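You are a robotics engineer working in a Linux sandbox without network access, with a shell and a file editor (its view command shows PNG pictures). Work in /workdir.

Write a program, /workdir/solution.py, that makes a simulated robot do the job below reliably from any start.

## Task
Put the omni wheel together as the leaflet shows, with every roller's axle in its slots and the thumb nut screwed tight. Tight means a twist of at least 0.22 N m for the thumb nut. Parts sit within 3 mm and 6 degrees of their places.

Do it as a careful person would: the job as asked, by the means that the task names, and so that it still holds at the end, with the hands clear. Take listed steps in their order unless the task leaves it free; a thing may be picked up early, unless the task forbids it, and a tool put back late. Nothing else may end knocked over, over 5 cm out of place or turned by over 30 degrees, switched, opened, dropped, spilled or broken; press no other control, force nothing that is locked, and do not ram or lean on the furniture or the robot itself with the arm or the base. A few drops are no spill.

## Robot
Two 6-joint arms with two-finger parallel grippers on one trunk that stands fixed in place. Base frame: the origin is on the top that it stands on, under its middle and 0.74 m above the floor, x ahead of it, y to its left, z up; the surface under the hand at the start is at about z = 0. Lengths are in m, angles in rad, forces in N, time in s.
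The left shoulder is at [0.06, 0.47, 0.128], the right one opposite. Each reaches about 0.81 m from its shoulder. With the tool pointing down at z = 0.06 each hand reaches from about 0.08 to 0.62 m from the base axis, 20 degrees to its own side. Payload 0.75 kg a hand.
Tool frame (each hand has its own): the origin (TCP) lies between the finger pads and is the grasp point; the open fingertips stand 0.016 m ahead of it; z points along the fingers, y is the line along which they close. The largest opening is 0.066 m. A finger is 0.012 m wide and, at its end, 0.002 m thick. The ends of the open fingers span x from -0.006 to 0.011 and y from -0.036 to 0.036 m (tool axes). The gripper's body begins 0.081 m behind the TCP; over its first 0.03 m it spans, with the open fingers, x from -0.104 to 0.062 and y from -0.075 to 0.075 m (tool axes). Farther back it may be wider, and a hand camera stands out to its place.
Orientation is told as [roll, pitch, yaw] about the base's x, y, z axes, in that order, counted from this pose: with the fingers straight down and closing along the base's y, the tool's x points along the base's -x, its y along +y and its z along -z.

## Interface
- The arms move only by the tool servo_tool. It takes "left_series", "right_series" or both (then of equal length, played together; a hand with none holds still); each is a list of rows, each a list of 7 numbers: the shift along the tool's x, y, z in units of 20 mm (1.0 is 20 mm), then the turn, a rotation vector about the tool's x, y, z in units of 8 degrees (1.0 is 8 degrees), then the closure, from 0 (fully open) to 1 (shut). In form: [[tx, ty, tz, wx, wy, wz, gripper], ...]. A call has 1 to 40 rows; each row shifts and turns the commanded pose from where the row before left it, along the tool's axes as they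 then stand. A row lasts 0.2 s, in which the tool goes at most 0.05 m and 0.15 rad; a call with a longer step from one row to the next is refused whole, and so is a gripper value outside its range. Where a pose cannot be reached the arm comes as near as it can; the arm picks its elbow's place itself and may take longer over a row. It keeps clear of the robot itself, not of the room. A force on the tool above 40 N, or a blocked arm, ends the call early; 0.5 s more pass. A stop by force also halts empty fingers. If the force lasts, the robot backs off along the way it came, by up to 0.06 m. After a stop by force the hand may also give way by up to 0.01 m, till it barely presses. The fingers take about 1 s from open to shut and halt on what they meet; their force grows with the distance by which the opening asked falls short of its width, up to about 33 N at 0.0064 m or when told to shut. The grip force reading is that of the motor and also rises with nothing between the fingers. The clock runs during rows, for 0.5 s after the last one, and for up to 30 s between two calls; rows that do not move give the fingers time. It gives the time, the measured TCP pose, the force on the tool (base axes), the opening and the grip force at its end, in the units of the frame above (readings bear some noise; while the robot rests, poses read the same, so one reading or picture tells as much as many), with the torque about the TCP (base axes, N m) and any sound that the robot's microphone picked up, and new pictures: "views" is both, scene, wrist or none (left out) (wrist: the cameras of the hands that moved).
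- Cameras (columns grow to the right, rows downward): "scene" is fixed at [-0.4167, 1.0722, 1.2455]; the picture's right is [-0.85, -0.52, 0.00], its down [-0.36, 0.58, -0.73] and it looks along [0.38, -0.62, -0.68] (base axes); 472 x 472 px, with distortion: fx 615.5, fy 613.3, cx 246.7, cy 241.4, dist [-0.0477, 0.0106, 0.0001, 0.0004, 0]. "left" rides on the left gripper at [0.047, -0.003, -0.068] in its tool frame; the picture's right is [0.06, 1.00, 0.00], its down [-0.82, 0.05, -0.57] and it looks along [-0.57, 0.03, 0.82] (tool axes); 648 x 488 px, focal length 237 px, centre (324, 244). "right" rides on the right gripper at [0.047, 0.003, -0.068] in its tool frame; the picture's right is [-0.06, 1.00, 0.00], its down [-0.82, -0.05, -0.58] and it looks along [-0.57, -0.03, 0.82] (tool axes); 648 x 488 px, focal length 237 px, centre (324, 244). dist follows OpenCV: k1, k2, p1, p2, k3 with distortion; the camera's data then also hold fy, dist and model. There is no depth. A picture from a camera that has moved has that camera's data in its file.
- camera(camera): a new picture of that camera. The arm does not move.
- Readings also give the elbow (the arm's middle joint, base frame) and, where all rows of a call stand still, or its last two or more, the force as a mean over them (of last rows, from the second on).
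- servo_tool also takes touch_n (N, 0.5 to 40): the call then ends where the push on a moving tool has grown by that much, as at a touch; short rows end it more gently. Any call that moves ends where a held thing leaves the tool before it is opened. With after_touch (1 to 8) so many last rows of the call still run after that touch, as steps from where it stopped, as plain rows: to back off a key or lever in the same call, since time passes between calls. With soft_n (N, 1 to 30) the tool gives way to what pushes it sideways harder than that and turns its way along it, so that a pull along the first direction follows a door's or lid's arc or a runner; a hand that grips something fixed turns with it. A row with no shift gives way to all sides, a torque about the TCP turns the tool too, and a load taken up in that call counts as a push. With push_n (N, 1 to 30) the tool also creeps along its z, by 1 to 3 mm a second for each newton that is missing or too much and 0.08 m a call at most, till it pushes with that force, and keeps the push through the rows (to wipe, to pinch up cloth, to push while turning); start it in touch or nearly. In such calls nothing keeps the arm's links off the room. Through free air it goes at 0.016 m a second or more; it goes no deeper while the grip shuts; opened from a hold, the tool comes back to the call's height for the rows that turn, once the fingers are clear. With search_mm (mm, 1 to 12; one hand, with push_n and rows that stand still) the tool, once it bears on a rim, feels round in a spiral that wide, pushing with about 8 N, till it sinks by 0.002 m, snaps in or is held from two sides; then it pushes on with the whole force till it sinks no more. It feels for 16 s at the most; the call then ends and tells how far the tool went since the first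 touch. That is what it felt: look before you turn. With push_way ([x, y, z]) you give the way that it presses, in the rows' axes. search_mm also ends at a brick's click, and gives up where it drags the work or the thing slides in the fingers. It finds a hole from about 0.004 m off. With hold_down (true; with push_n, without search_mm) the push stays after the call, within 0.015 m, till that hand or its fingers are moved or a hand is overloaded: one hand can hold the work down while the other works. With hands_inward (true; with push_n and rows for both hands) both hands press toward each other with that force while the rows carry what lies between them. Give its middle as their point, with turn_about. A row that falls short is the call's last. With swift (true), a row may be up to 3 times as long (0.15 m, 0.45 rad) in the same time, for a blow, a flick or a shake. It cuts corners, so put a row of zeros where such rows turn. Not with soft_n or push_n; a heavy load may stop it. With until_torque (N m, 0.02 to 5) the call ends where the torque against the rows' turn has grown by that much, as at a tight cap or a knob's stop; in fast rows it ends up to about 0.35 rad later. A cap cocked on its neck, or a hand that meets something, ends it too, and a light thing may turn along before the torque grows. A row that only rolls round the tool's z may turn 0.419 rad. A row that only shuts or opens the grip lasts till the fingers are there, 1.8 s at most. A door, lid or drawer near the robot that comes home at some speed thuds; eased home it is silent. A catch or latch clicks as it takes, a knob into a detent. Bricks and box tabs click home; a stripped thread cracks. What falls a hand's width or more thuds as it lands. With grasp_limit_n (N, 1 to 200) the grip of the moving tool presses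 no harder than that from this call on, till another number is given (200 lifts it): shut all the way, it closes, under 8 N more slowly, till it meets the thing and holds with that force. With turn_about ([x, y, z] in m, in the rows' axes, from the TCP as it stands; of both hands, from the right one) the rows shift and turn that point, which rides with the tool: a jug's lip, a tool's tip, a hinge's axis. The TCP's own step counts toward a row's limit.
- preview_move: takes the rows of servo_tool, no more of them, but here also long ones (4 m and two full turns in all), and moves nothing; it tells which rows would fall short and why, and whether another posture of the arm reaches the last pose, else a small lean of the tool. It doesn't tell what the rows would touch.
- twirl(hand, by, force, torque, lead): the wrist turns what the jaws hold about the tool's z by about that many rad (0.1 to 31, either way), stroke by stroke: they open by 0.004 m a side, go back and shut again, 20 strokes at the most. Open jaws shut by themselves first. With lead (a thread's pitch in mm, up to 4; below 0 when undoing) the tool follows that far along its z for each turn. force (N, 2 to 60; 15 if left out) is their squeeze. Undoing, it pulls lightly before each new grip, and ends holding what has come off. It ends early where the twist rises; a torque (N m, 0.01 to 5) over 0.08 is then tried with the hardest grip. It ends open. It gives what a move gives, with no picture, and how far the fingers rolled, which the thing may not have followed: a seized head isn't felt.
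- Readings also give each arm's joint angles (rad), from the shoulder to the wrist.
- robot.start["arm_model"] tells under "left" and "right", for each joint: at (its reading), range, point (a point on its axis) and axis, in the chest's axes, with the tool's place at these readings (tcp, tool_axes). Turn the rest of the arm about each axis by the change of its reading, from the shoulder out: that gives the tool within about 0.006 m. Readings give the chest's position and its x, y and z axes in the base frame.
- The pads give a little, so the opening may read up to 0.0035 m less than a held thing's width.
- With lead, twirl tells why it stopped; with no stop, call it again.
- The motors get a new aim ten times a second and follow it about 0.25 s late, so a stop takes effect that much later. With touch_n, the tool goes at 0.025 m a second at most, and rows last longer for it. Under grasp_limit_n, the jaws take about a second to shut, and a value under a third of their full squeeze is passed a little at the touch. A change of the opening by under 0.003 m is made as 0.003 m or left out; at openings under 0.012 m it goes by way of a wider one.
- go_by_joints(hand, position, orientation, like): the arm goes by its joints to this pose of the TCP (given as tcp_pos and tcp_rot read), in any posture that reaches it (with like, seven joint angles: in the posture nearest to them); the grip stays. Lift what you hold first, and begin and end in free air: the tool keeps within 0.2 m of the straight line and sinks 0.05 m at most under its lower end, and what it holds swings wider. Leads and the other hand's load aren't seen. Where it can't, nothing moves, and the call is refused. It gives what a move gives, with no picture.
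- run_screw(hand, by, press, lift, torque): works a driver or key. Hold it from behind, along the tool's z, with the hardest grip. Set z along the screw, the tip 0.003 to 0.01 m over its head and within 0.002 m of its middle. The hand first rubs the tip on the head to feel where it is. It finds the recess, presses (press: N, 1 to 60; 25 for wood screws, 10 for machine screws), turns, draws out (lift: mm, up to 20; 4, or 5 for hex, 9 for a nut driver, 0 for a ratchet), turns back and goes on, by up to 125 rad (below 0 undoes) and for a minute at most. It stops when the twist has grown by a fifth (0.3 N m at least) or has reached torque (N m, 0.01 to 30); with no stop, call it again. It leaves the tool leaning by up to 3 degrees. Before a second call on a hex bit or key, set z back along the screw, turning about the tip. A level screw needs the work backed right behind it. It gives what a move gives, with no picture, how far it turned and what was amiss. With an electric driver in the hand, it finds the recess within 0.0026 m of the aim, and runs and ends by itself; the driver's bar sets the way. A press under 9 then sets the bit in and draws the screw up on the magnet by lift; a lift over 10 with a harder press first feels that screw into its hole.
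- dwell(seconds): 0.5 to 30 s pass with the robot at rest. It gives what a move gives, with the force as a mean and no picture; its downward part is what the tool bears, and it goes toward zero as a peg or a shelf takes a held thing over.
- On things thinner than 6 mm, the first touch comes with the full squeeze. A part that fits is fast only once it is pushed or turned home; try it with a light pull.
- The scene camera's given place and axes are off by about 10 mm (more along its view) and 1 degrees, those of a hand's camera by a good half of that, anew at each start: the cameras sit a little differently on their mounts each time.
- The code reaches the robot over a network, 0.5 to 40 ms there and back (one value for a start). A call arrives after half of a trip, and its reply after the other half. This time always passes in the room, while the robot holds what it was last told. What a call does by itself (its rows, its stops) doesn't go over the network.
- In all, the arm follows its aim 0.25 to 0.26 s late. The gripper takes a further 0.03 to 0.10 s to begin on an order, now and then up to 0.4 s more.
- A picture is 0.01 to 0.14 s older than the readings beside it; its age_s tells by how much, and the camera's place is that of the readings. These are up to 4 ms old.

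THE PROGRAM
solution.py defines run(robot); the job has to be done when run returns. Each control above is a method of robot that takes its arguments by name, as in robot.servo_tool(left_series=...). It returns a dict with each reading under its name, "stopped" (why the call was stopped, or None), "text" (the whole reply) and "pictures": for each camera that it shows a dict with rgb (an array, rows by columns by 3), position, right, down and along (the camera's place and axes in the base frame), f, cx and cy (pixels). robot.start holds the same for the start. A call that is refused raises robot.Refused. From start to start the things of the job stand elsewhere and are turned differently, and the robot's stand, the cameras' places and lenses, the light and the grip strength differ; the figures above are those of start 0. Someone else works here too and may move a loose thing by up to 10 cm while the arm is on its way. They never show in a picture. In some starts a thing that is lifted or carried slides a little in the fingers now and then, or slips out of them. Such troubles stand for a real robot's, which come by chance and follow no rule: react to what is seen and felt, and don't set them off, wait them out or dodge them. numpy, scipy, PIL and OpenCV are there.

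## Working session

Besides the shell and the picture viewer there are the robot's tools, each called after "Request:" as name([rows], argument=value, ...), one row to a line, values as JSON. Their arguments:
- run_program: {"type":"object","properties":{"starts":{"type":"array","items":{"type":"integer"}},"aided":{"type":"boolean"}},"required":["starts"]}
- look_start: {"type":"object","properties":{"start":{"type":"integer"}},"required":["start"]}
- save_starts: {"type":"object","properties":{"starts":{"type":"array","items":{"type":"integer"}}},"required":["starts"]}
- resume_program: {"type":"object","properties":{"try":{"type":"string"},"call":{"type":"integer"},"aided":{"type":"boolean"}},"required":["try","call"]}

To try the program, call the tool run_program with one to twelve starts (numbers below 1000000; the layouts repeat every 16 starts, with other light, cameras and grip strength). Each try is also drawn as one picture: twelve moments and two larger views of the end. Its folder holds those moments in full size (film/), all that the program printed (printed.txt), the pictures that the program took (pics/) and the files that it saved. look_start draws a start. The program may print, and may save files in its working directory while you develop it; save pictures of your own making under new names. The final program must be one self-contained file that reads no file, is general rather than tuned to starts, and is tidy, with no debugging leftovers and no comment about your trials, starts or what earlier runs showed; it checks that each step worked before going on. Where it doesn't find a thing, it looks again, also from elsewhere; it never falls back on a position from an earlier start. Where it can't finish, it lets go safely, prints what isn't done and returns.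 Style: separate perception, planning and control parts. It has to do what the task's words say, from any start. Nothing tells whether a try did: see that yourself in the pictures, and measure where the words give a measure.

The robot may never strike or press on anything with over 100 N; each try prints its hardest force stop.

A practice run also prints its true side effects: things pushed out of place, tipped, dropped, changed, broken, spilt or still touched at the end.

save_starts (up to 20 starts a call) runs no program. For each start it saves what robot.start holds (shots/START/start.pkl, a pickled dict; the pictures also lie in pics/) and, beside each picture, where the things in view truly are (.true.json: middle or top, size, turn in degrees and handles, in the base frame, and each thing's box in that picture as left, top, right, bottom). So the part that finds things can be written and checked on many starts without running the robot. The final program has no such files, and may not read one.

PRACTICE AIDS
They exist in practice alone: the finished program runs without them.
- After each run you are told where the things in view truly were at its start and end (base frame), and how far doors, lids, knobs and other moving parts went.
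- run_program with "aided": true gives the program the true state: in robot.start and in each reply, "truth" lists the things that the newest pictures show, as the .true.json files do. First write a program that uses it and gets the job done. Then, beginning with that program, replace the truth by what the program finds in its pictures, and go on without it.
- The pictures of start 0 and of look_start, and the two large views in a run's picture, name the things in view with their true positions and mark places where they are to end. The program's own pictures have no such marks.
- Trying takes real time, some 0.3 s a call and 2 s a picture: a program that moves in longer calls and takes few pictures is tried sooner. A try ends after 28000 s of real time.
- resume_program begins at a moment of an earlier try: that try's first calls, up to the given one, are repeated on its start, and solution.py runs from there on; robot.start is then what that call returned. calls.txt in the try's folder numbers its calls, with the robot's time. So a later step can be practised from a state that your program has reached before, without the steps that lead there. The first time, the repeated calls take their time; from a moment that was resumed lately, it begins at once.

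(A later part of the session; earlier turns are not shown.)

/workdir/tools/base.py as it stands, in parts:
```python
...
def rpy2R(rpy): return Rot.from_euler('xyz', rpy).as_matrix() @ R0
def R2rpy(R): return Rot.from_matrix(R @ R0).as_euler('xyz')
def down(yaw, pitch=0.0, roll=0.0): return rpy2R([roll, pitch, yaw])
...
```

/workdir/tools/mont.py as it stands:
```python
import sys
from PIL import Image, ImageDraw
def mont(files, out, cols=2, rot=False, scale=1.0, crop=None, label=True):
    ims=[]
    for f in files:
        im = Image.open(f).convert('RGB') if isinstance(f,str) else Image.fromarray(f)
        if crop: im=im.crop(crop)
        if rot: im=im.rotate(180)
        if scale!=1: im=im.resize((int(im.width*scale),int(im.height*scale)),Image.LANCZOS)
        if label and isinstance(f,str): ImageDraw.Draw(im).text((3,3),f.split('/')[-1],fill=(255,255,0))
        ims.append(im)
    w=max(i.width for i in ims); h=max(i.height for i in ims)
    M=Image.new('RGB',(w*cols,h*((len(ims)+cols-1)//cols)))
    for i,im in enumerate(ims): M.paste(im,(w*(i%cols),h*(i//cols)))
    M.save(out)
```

View /workdir/view/a.png

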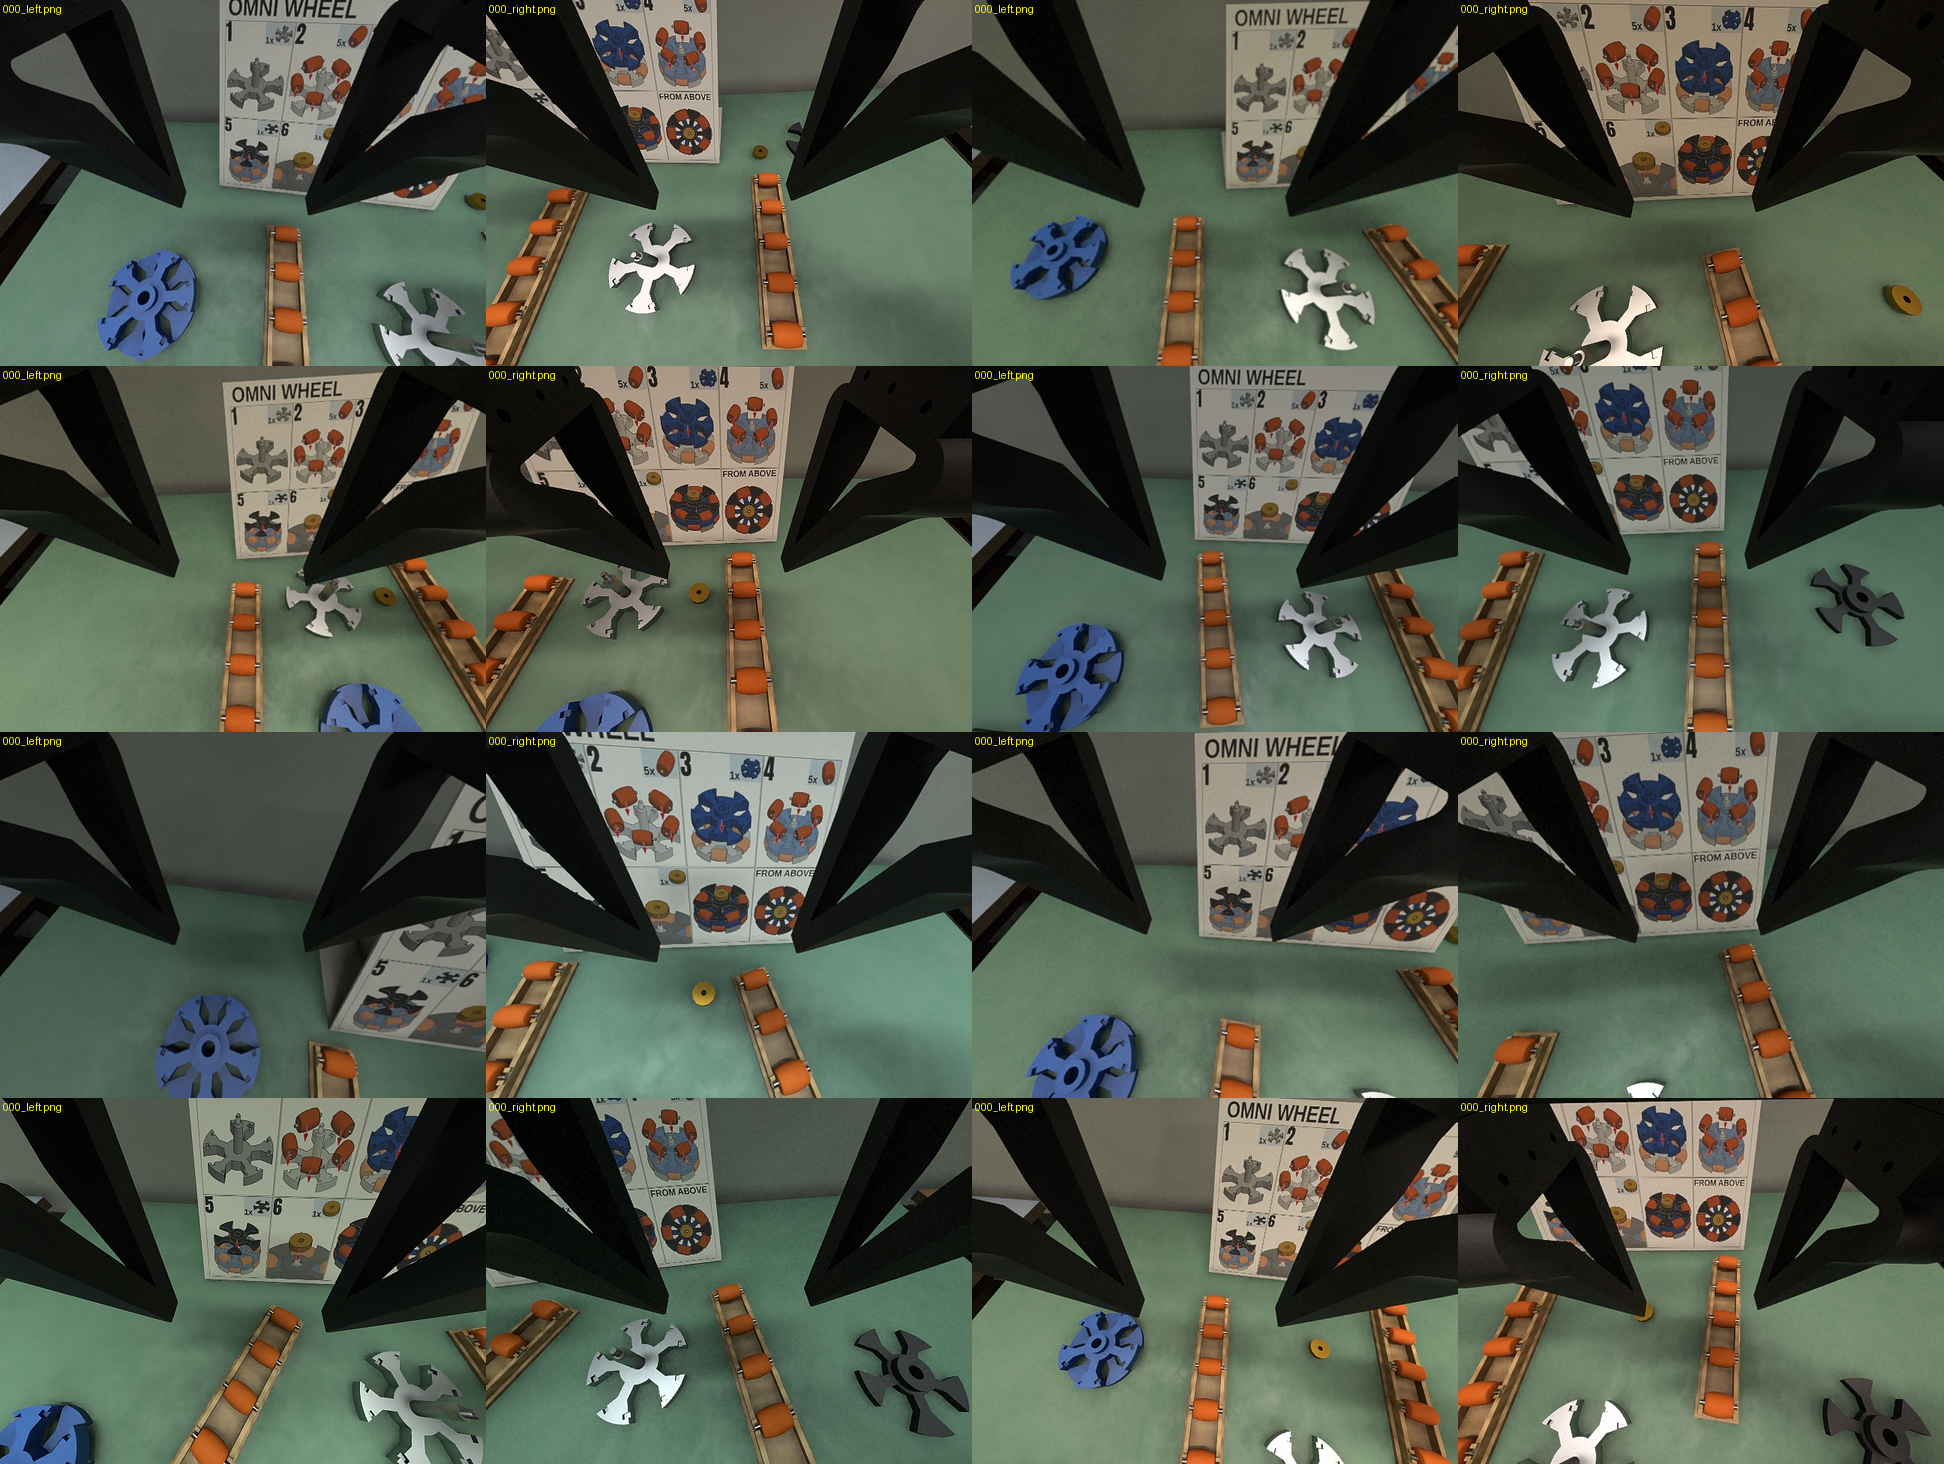

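```bash
cd /workdir; cat > tools/kin.py <<'EOF'
import numpy as np
from scipy.spatial.transform import Rotation as Rot
def rot(v):
    v = np.asarray(v, float); a = np.linalg.norm(v)
    if a < 1e-12: return np.eye(3)
    k = v/a; K = np.array([[0,-k[2],k[1]],[k[2],0,-k[0]],[-k[1],k[0],0]])
    return np.eye(3)+np.sin(a)*K+(1-np.cos(a))*K@K
def rotvec(R): return Rot.from_matrix(R).as_rotvec()
IDX=[0,1,3,4,5,6]
class Chain:
    def __init__(s, m, chest):
        s.q0=np.array(m['at'])[IDX]; s.lim=np.array(m['range'])[IDX]
        s.pt=np.array(m['point'])[IDX]+chest; s.ax=np.array(m['axis'])[IDX]; s.ax/=np.linalg.norm(s.ax,axis=1)[:,None]
        s.tcp=np.array(m['tcp'])+chest; u,_,v=np.linalg.svd(np.array(m['tool_axes']).T); s.R=u@v
    def fk(s,q,full=False):
        R=np.eye(3); t=np.zeros(3); P=[];A=[]
        for i in range(6):
            P.append(R@s.pt[i]+t); A.append(R@s.ax[i])
            Ri=rot(s.ax[i]*(q[i]-s.q0[i])); t=t+R@(s.pt[i]-Ri@s.pt[i]); R=R@Ri
        p=R@s.tcp+t
        if full: return p,R@s.R,np.array(P),np.array(A)
        return p,R@s.R
    def jac(s,q):
        p,R,P,A=s.fk(q,True)
        return p,R,np.vstack([np.cross(A,p-P).T,A.T])
    def ik(s,p,R,q,n=40):
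        q=np.array(q,float)
        for _ in range(n):
            p1,R1,J=s.jac(q); e=np.r_[p-p1,rotvec(R@R1.T)]
            if np.abs(e).max()<1e-7: break
            d=J.T@np.linalg.solve(J@J.T+1e-6*np.eye(6),e); d*=min(1,0.4/np.abs(d).max())
            q=np.clip(q+d,s.lim[:,0],s.lim[:,1])
        return q,np.abs(e).max()
EOF
python3 -c "
import pickle, numpy as np, sys
sys.path.insert(0,'tools')
from base import *; from kin import *
np.set_printoptions(precision=4,suppress=True,linewidth=200)
S=pickle.load(open('shots/1/start.pkl','rb'))
L=pickle.load(open('runs/003_start1/log.pkl','rb'))
for l in L:
    sd=l['side']; c=Chain(S['arm_model'][sd],np.array([0,0,0.128])); r=l['r']
    q=np.array(r[sd+'_joint angles'])[IDX]; p,R=c.fk(q)
    qc,e=c.ik(l['cp'],l['cR'],q)
    print(sd,(p-r[sd+'_tcp_pos'])*1000,np.degrees(rotvec(R@rpy2R(r[sd+'_tcp_rot']).T)), qc-q)
for s in range(4):
  S=pickle.load(open(f'shots/{s}/start.pkl','rb'))
  for sd in ('left','right'):
    c=Chain(S['arm_model'][sd],np.array([0,0,0.128])); p,R,P,A=c.fk(np.zeros(6),True); print(sd,p,R.ravel(),P.ravel(),A.ravel().round(2))
"
```

```text
left [ 0.028  -0.198   0.2217] [-0.0704  0.0033  0.0557] [-0.0013 -0.0174  0.0098 -0.0018  0.0008 -0.0022]
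right [ 0.1645 -0.4367 -0.0888] [-0.0379  0.019  -0.037 ] [-0.0002 -0.0186  0.0116 -0.0181 -0.0128  0.0092]
right [-0.1104 -0.1393  0.1185] [0.0108 0.041  0.005 ] [ 0.0048 -0.0219  0.0141 -0.0188 -0.008   0.0118]
right [-0.0902 -0.1484  0.512 ] [-0.0103 -0.0763  0.0225] [ 0.0035  0.0213 -0.0273 -0.0008  0.0078 -0.0038]
right [-0.1208 -0.0332 -0.1738] [-0.0345 -0.0003  0.1609] [ 0.0027 -0.033   0.0115 -0.0111 -0.0097  0.0099]
right [-0.7493  0.9721 -0.4641] [0.0551 0.0535 0.0953] [ 0.0091 -0.1192  0.1699  0.0509 -0.0358  0.0246]
right [ 0.086  -0.1907 -0.2431] [0.0954 0.1498 0.0385] [ 0.006   0.3064 -0.8     0.112   0.3051 -0.3642]
right [-0.2954  0.2928  0.3642] [ 0.0852 -0.0676  0.0394] [ 0.0048 -0.1464  0.0999  0.125   0.0282 -0.0648]
right [0.2844 0.0626 0.6712] [ 0.0525 -0.0453 -0.0274] [-0.0051  0.2326 -0.8     0.1938  0.3431 -0.452 ]
right [ 0.0357 -0.0373 -0.2237] [-0.0176  0.0383 -0.0399] [ 0.0182  0.2135 -0.6471  0.0036  0.4225  0.0214]
right [-0.3557  0.2102 -0.0977] [-0.0424  0.0224 -0.0339] [ 0.0234  0.2743 -0.7851 -0.0044  0.5297  0.0296]
right [ 0.0776 -0.0638 -0.0065] [ 0.0209 -0.0553 -0.0158] [ 0.0402  0.2665 -0.8     0.0146  0.5614  0.0274]
right [ 0.706  -0.2695  0.0775] [-0.0491 -0.0589 -0.1036] [ 0.0613  0.4189 -1.0501  0.0587  0.7172  0.0615]
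right [0.1069 0.2112 0.3549] [ 0.0763 -0.0497 -0.0391] [ 0.1369  0.1455 -0.5309  0.0267  0.5113  0.1478]
right [-0.2257  0.1996 -0.1253] [-0.0361  0.0422  0.0576] [ 0.1379  0.1842 -0.4859  0.0217  0.4397  0.1457]
right [0.012  0.0435 0.1947] [-0.0674 -0.0386  0.1689] [ 0.2115  0.0423 -0.2708 -0.1054  0.4406  0.3333]
right [0.1075 0.248  0.5474] [ 0.0373 -0.086  -0.0446] [ 0.1176  0.1339 -0.2756 -0.0925  0.3419  0.2056]
left [0.3865 0.0762 0.1584] [ 0.074  -0.063  -0.0638] [-0.0028 -0.0002  0.011   0.0001 -0.0066 -0.0038]
left [ 0.0846 -0.0172 -0.3911] [ 0.0359  0.0099 -0.0613] [ 0.0035 -0.0347  0.0117  0.0002 -0.0009  0.0025]
left [0.1194 0.47   0.9277] [ 1.      0.0007 -0.0008 -0.0007  1.     -0.0001  0.0008  0.0001  1.    ] [0.06   0.47   0.08   0.06   0.47   0.128  0.1195 0.47   0.428  0.1195 0.47   0.628  0.1195 0.47   0.728  0.1195 0.47   0.8327] [ 0.  0. -1. -0.  1.  0. -0.  1. -0. -0.  0. -1. -0.  1. -0. -0.  0. -1.]
right [ 0.1195 -0.47    0.9277] [ 1.     -0.0008 -0.0008  0.0008  1.      0.      0.0008 -0.      1.    ] [ 0.06   -0.47    0.08    0.06   -0.47    0.128   0.1196 -0.47    0.428   0.1196 -0.47    0.628   0.1196 -0.47    0.728   0.1195 -0.47    0.8327] [ 0.  0.  1.  0.  1.  0.  0.  1. -0.  0. -0.  1. -0.  1. -0.  0.  0.  1.]
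left [0.1196 0.47   0.9278] [ 1.      0.0007 -0.0006 -0.0007  1.     -0.0001  0.0006  0.0001  1.    ] [0.06   0.47   0.08   0.06   0.47   0.128  0.1195 0.47   0.428  0.1196 0.4699 0.6281 0.1196 0.47   0.7281 0.1196 0.47   0.8328] [ 0.  0. -1. -0.  1.  0. -0.  1.  0. -0. -0. -1. -0.  1.  0. -0.  0. -1.]
right [ 0.1195 -0.4699  0.9277] [ 1.     -0.0008 -0.0008  0.0008  1.      0.      0.0008 -0.      1.    ] [ 0.06   -0.47    0.08    0.06   -0.47    0.128   0.1196 -0.47    0.4281  0.1196 -0.47    0.628   0.1196 -0.47    0.728   0.1196 -0.47    0.8327] [ 0.  0.  1.  0.  1.  0.  0.  1.  0.  0. -0.  1.  0.  1.  0.  0.  0.  1.]
left [0.1196 0.47   0.9278] [ 1.      0.0008 -0.0007 -0.0008  1.      0.      0.0007 -0.      1.    ] [0.06   0.47   0.08   0.06   0.47   0.128  0.1195 0.47   0.4281 0.1196 0.47   0.6281 0.1196 0.4701 0.7281 0.1197 0.47   0.8328] [ 0.  0. -1.  0.  1.  0.  0.  1. -0. -0. -0. -1.  0.  1. -0. -0. -0. -1.]
right [ 0.1193 -0.47    0.9278] [ 1.     -0.0008 -0.0009  0.0008  1.     -0.0001  0.0009  0.0001  1.    ] [ 0.06   -0.47    0.08    0.06   -0.47    0.128   0.1195 -0.47    0.428   0.1195 -0.47    0.628   0.1194 -0.4701  0.728   0.1194 -0.4701  0.8328] [ 0.  0.  1. -0.  1.  0. -0.  1.  0. -0. -0.  1. -0.  1.  0. -0. -0.  1.]
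left [0.1194 0.47   0.9277] [ 1.      0.0008 -0.0009 -0.0008  1.      0.      0.0009 -0.      1.    ] [0.06   0.47   0.08   0.06   0.47   0.128  0.1196 0.47   0.4281 0.1196 0.4701 0.628  0.1196 0.47   0.728  0.1195 0.47   0.8327] [ 0.  0. -1. -0.  1.  0. -0.  1.  0.  0. -0. -1. -0.  1. -0.  0. -0. -1.]
right [ 0.1193 -0.47    0.9277] [ 1.     -0.0007 -0.0008  0.0007  1.     -0.0001  0.0008  0.0001  1.    ] [ 0.06   -0.47    0.08    0.06   -0.47    0.128   0.1195 -0.47    0.428   0.1195 -0.47    0.628   0.1195 -0.4701  0.728   0.1195 -0.47    0.8327] [ 0.  0.  1. -0.  1.  0. -0.  1.  0. -0. -0.  1.  0.  1.  0. -0. -0.  1.]
```

```bash
cd /workdir; cat > tools/base2.py <<'EOF'
class Arm2(Arm):
    def __init__(s, robot, side, log):
        super().__init__(robot, side, log)
        s.ch = Chain(robot.start['arm_model'][side], np.array([0,0,0.128]))
        s.qc,_ = s.ch.ik(s.cp, s.cR, np.array(s.r[side+'_joint angles'])[IDX])
        s.sh = s.ch.pt[1]
    def heading(s, p): return np.arctan2(p[1]-s.sh[1], p[0]-s.sh[0])
    def ok(s, p, R, n=12):
        q = s.qc; rv = rotvec(s.cR.T@R)
        for k in range(1,n+1):
            q,e = s.ch.ik(s.cp+(np.array(p)-s.cp)*k/n, s.cR@rot(rv*k/n), q)
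            if e>1e-5 or q[2]<0.45 or np.any(q-s.ch.lim[:,0]<0.12) or np.any(s.ch.lim[:,1]-q<0.12): return None
        return q
    def go(s, p, R, **kw):
        q = s.ok(p,R)
        if q is None:
            print('skip', kw.get('tag'), p); return None
        r = super().go(p,R,**kw); s.qc = q; s.log[-1]['qc']=q
        if r['stopped'] or 'out of reach' in r['text'] or 'short' in r['text']:
            print(r['text']); 
            if not kw.get('touch_n'): raise RuntimeError('trouble')
            s.cp, s.cR = s.p, s.R
        return r
    def view(s, tgt, D, yaw, pitch=0.0, roll=0.0, tag='', slope=0.125):
        R = Rot.from_euler('z',yaw).as_matrix()@rpy2R([roll,pitch,0])
        p = np.array(tgt)-R@np.array([0.047-slope*D,0,-0.068+D])
        return s.go(p,R,views='wrist',tag=tag,hold=2)
def truth(robot,name): return [t for t in robot.start['truth'] if t['name']==name]
EOF
cat tools/base.py tools/kin.py tools/base2.py > solution.py; cat >> solution.py <<'EOF'
def orbit(A, c, tag, Dfar, Dnear, ztop, rnear):
    h = A.heading(c)
    A.go([A.cp[0],A.cp[1],0.22], down(R2rpy(A.cR)[2]), tag='up')
    A.go([c[0],c[1],0.22], down(h), tag='over')
    A.go([c[0],c[1],0.22], down(h-2.4), tag='over')
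    for y in (-2.4,-1.2,0,1.2,2.4):
        yaw = h+y
        A.view(c, Dfar, yaw, tag=tag)
        A.view(c, Dfar, yaw, -0.45, tag=tag, slope=0.3)
        if Dnear:
            u = np.array([np.cos(yaw),np.sin(yaw),0])
            A.view(np.array(c)-rnear*u, Dnear, yaw, -0.15, tag=tag+'_near', slope=0.2)
        A.view(c, Dfar, yaw, tag='') if False else None
        A.go(A.cp+[0,0,0.05], A.cR, tag='up')
    A.go([c[0],c[1],0.2], down(h+1.2), tag='over'); A.go([c[0],c[1],0.2], down(h), tag='over')
def run(robot):
    log = []
    L, Rr = Arm2(robot,'left',log), Arm2(robot,'right',log)
    try:
        Rr.go([0.30,-0.33,0.25], down(0.3), tag='park')
        orbit(L,[0.289,0.062,0.014],'hub',0.2,0.125,0.084,0.05)
        orbit(L,[0.313,0.443,0.028],'blue',0.17,0.12,0.041,0.04)
        orbit(L,[0.298,0.249,0.021],'roller',0.125,None,0.041,0.04)
        orbit(Rr,[0.525,-0.273,0.012],'black',0.16,None,0.041,0.04)
        orbit(Rr,[0.499,-0.141,0.007],'nut',0.115,None,0.041,0.04)
    finally:
        pickle.dump(log, open('log.pkl','wb'))
EOF
```

```text
(no output)
```

Request:
run_program(starts=[2], aided=true)

```text
start 2: the program ran to its end; ended at 202 s after 101 calls; force stops 0; side effects: none; picture: runs/004_start2/film.png
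truly, at the start (base frame, m): wheel hub middle [0.289, 0.062, 0.042], turned 135.0 degrees; blue hub plate middle [0.313, 0.443, 0.021], turned -11.0 degrees; black hub plate middle [0.525, -0.273, 0.012], turned -2.0 degrees; roller middle [0.182, 0.255, 0.021], turned -3.0 degrees; roller middle [0.24, 0.252, 0.021], turned -3.0 degrees; roller middle [0.297, 0.249, 0.021], turned -3.0 degrees; roller middle [0.356, 0.245, 0.021], turned 177.0 degrees; roller middle [0.414, 0.242, 0.021], turned 177.0 degrees; roller middle [0.187, -0.119, 0.021], turned -5.0 degrees; roller middle [0.245, -0.124, 0.021], turned -5.0 degrees; roller middle [0.303, -0.129, 0.021], turned -5.0 degrees; roller middle [0.361, -0.134, 0.021], turned 175.0 degrees; roller middle [0.419, -0.14, 0.021], turned 175.0 degrees; thumb nut middle [0.499, -0.141, 0.007], turned 8.0 degrees; roller holder middle [0.303, -0.129, 0.011], turned -95.0 degrees; roller holder middle [0.298, 0.249, 0.011], turned -93.0 degrees
truly, at the end (base frame, m): wheel hub middle [0.289, 0.062, 0.042], turned 135.0 degrees; blue hub plate middle [0.313, 0.443, 0.021], turned -11.0 degrees; black hub plate middle [0.525, -0.273, 0.012], turned -2.0 degrees; roller middle [0.182, 0.255, 0.021], turned -3.0 degrees; roller middle [0.24, 0.252, 0.021], turned -3.0 degrees; roller middle [0.297, 0.249, 0.021], turned -3.0 degrees; roller middle [0.356, 0.245, 0.021], turned 177.0 degrees; roller middle [0.414, 0.242, 0.021], turned 177.0 degrees; roller middle [0.187, -0.119, 0.021], turned -5.0 degrees; roller middle [0.245, -0.124, 0.021], turned -5.0 degrees; roller middle [0.303, -0.129, 0.021], turned -5.0 degrees; roller middle [0.361, -0.134, 0.021], turned 175.0 degrees; roller middle [0.419, -0.14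, 0.021], turned 175.0 degrees; thumb nut middle [0.499, -0.141, 0.007], turned 8.0 degrees; roller holder middle [0.303, -0.129, 0.011], turned -95.0 degrees; roller holder middle [0.298, 0.249, 0.011], turned -93.0 degrees
-10.0] T [0.18, -0.21, 0.04] w 0.0659 0.1 stop None
skip over [0.499, -0.141, 0.22]
skip over [0.499, -0.141, 0.22]
nut right t 179.5 cmd [ 0.493  -0.1731  0.054 ] err mm [1.  1.4 5.9] rot err deg [ 0.81 -0.04 -0.06] F [5.9, 2.4, 3.1] T [-0.27, 0.24, 0.06] w 0.0659 0.0 stop None
skip nut [ 0.5006997  -0.1319708   0.05475808]
up right t 180.4 cmd [ 0.493  -0.1731  0.104 ] err mm [ -1.3  -0.  -15.6] rot err deg [-0.37  1.76  0.04] F [-2.1, -1.1, -7.4] T [0.15, -0.22, -0.01] w 0.0659 0.0 stop None
nut right t 183.4 cmd [ 0.5267 -0.1582  0.054 ] err mm [-1.2  2.5  3.7] rot err deg [ 0.64  0.27 -0.18] F [-21.9, -14.7, -3.0] T [0.08, -0.37, -0.02] w 0.0659 0.1 stop None
nut right t 185.1 cmd [ 0.4912 -0.1361  0.0548] err mm [ -1.3  -0.6 -14.4] rot err deg [-0.67  1.49  0.16] F [16.0, 16.5, -2.7] T [-0.19, 0.26, -0.18] w 0.0659 0.1 stop None
up right t 186.1 cmd [ 0.4912 -0.1361  0.1048] err mm [ -2.1  -1.4 -19.2] rot err deg [-1.06  1.45  0.24] F [0.1, -0.9, -7.8] T [0.11, -0.23, 0.14] w 0.0659 0.0 stop None
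nut right t 189.2 cmd [ 0.5251 -0.1214  0.054 ] err mm [-1.2  1.5  3.5] rot err deg [ 0.58  0.08 -0.06] F [-25.7, -19.2, -4.0] T [0.16, -0.3, -0.05] w 0.0659 0.1 stop None
nut right t 190.9 cmd [ 0.4916 -0.1465  0.0548] err mm [ -2.1   0.9 -12.5] rot err deg [-0.31  1.63  0.1 ] F [13.2, 9.7, -3.9] T [-0.06, 0.15, -0.06] w 0.0659 0.1 stop None
up right t 191.9 cmd [ 0.4916 -0.1465  0.1048] err mm [ -4.2   0.1 -17. ] rot err deg [-0.48  1.86  0.27] F [0.2, 0.8, -7.4] T [0.19, -0.13, 0.0] w 0.0659 0.0 stop None
nut right t 195.0 cmd [ 0.4902 -0.1096  0.054 ] err mm [-0.   0.3  3.9] rot err deg [ 0.66  0.18 -0.18] F [-21.2, -18.5, -3.3] T [0.31, -0.21, -0.05] w 0.0659 0.2 stop None
nut right t 196.8 cmd [ 0.5015 -0.1498  0.0548] err mm [ -3.2   1.6 -14.9] rot err deg [-0.36  1.77  0.18] F [21.7, 10.7, -2.6] T [-0.23, 0.24, 0.14] w 0.0659 0.0 stop None
up right t 197.7 cmd [ 0.5015 -0.1498  0.1048] err mm [ -3.7   1.5 -19.3] rot err deg [-0.18  1.98  0.14] F [-0.3, 0.9, -7.7] T [0.19, -0.23, -0.15] w 0.0659 0.0 stop None
nut right t 200.8 cmd [ 0.4665 -0.1378  0.054 ] err mm [ 0.3  0.1 -4.1] rot err deg [ 0.22  1.07 -0.35] F [10.8, 8.2, 1.5] T [-0.16, 0.34, -0.05] w 0.0659 0.0 stop None
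skip nut [ 0.5081433  -0.14190313  0.05475808]
up right t 201.8 cmd [ 0.4665 -0.1378  0.104 ] err mm [ -1.5  -1.  -17.8] rot err deg [-0.59  2.19 -0.16] F [0.0, -0.7, -8.1] T [0.23, -0.16, -0.05] w 0.0659 0.1 stop None
skip over [0.499, -0.141, 0.2]
skip over [0.499, -0.141, 0.2]
```

```bash
cd /workdir; python3 -c "
import pickle, sys
sys.path.insert(0,'tools')
from mont import mont
L=pickle.load(open('runs/004_start2/log.pkl','rb'))
from collections import defaultdict
D=defaultdict(list)
for l in L:
    if l['r']['pictures']: D[l['tag'].split('_')[0]].append(l['r']['pictures'][l['side']]['rgb'])
for k,v in D.items():
    print(k,len(v)); mont(v[:6],f'view/{k}.png',3,True,1.0)
mont(D['roller'][:4]+D['black'][:3]+D['nut'][:2],'view/b.png',3,True,1.0)
"
```

```text
hub 13
blue 15
roller 10
black 8
nut 8
```

View /workdir/view/hub.png

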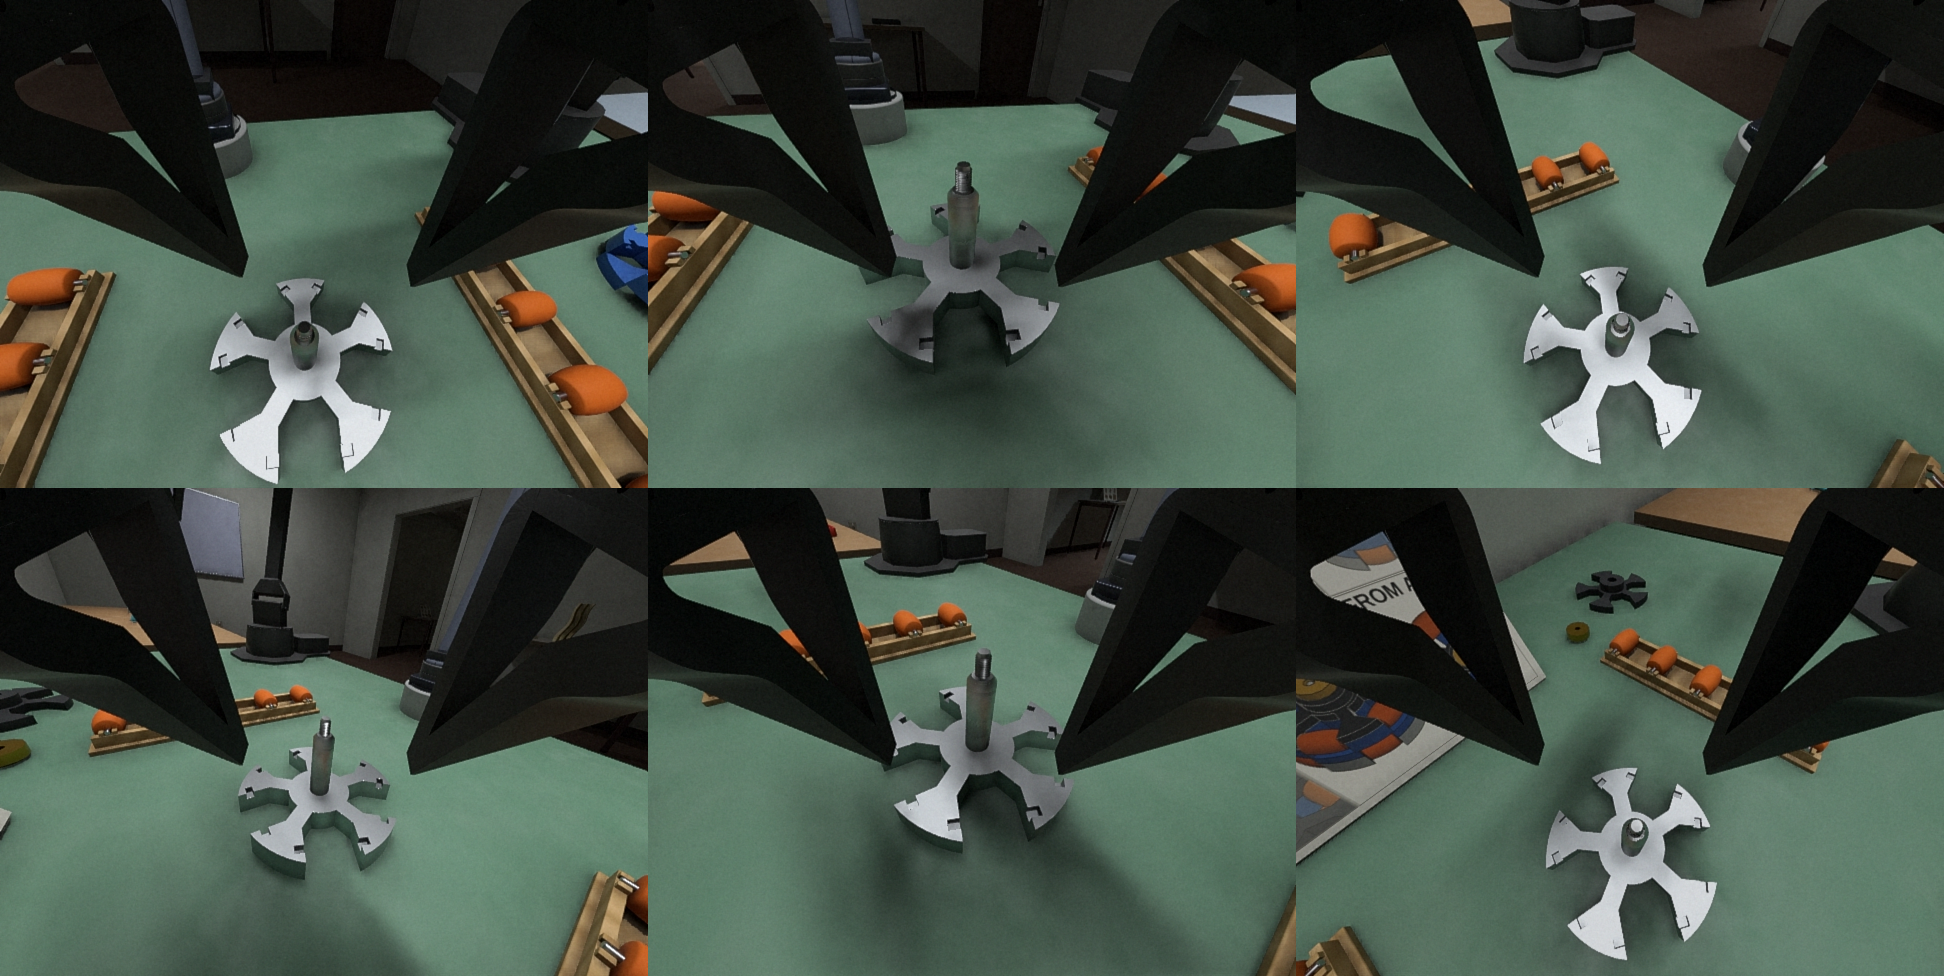

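View /workdir/view/b.png

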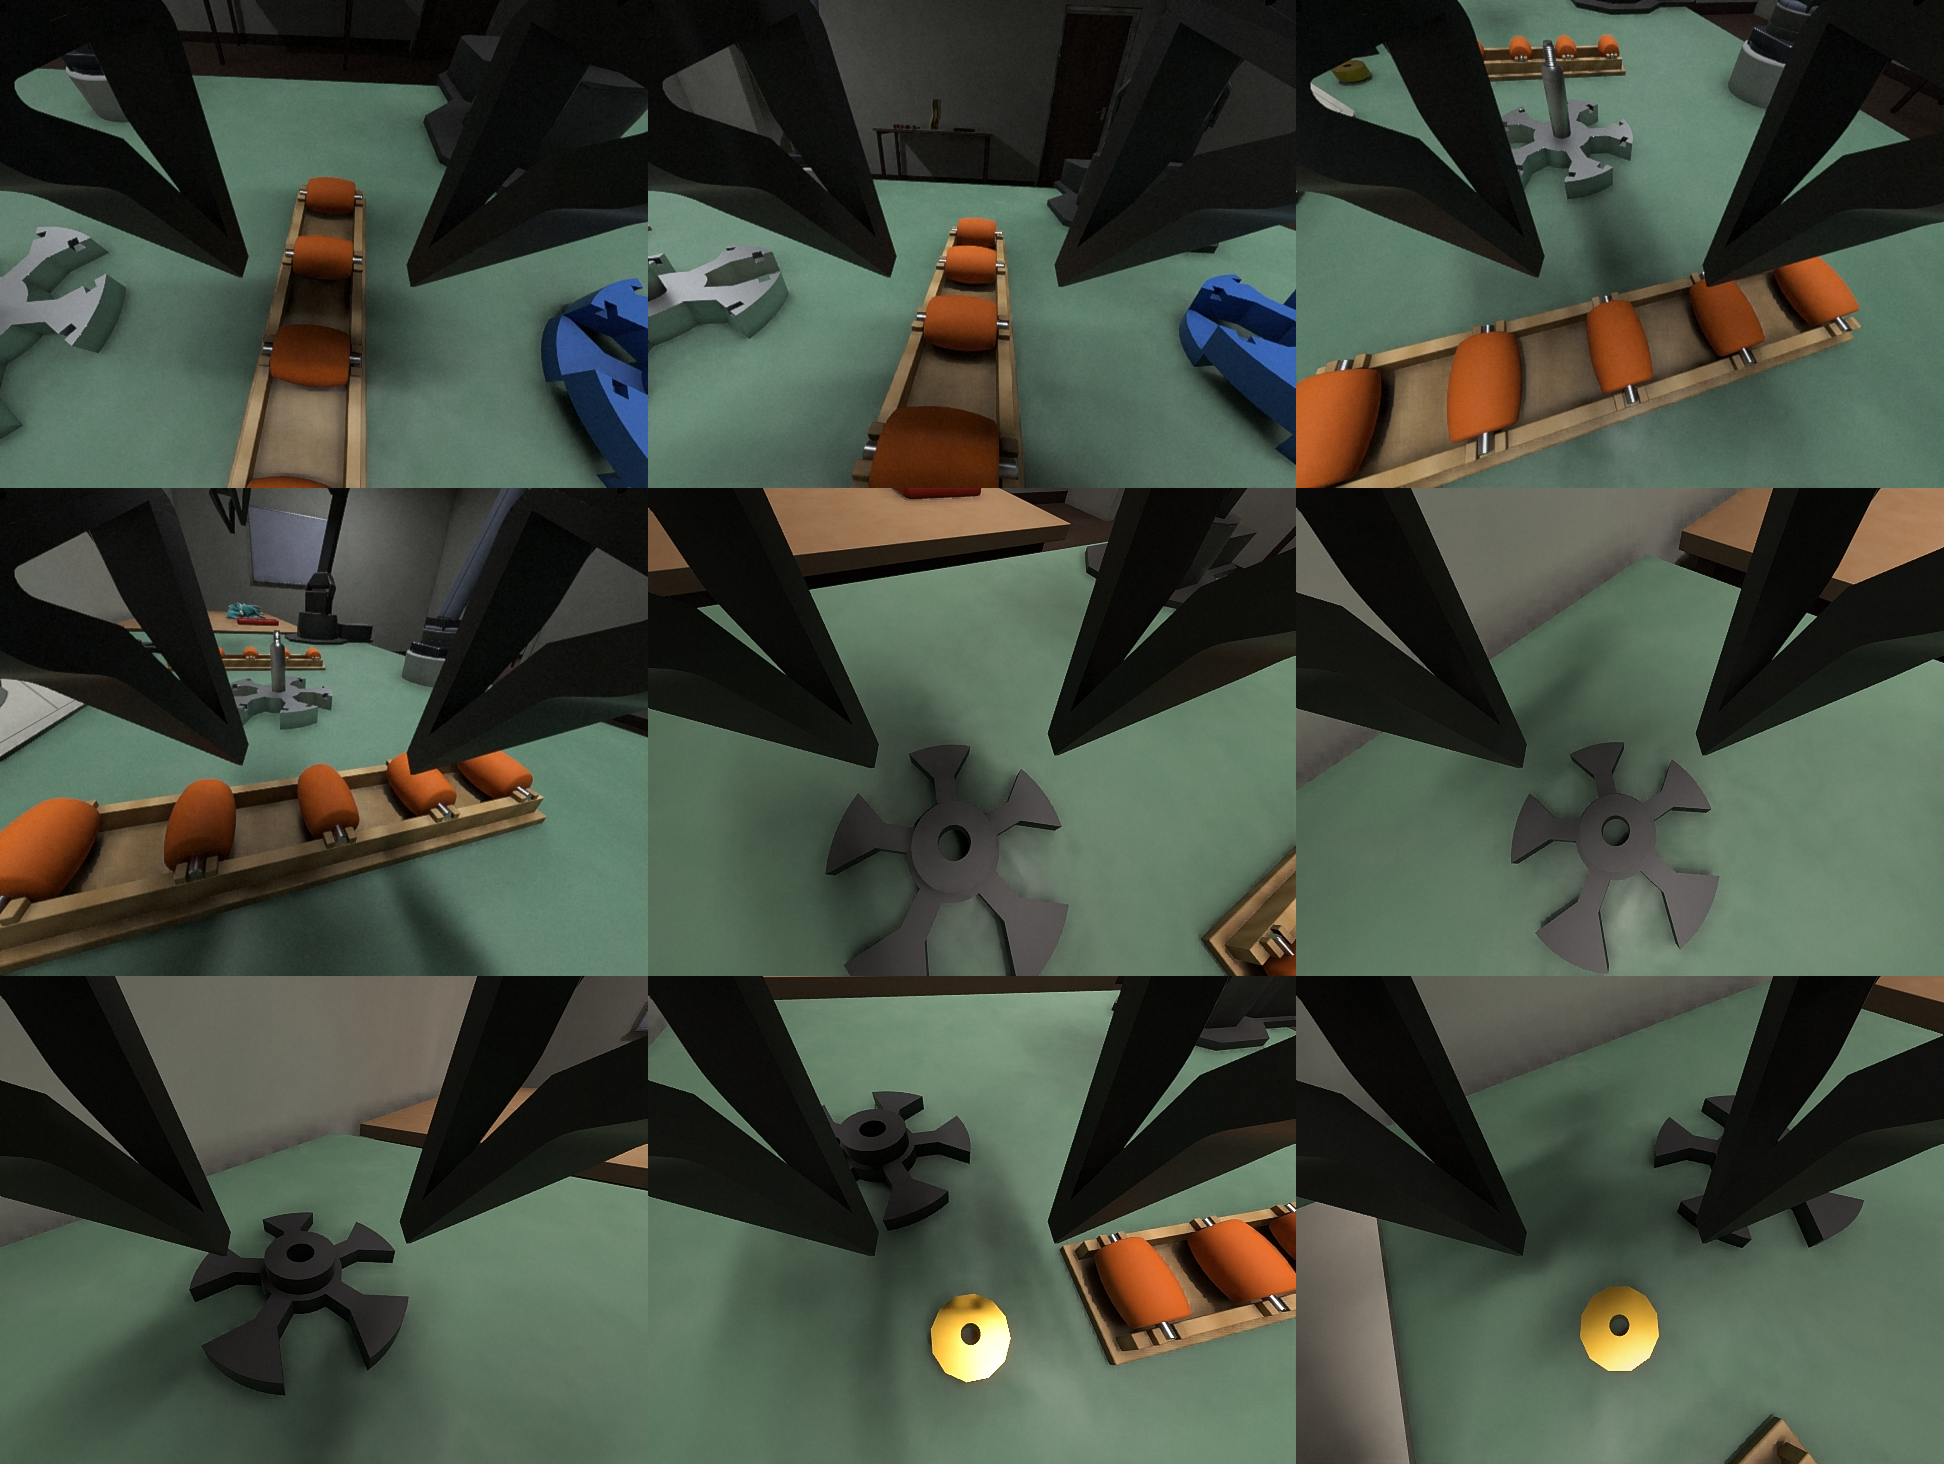

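```bash
cd /workdir; python3 -c "
import pickle, sys, numpy as np, cv2
sys.path.insert(0,'tools')
from mont import mont
L=pickle.load(open('runs/004_start2/log.pkl','rb'))
from collections import defaultdict
D=defaultdict(list)
for l in L:
    if l['r']['pictures']: D[l['tag'].split('_')[0]].append(l['r']['pictures'][l['side']]['rgb'][::-1,::-1])
def z(im,x,y,w=240,k=3.6,g=0.7):
    c=im[y:y+w,x:x+w]; c=(255*(c/255.)**g).astype(np.uint8); return cv2.resize(c,None,fx=k,fy=k,interpolation=cv2.INTER_CUBIC)
mont([z(D['hub'][1],195,150),z(D['hub'][4],210,140),z(D['blue'][2],200,170),z(D['blue'][4],200,200)],'view/a.png',2)
"
```

```text
(no output)
```

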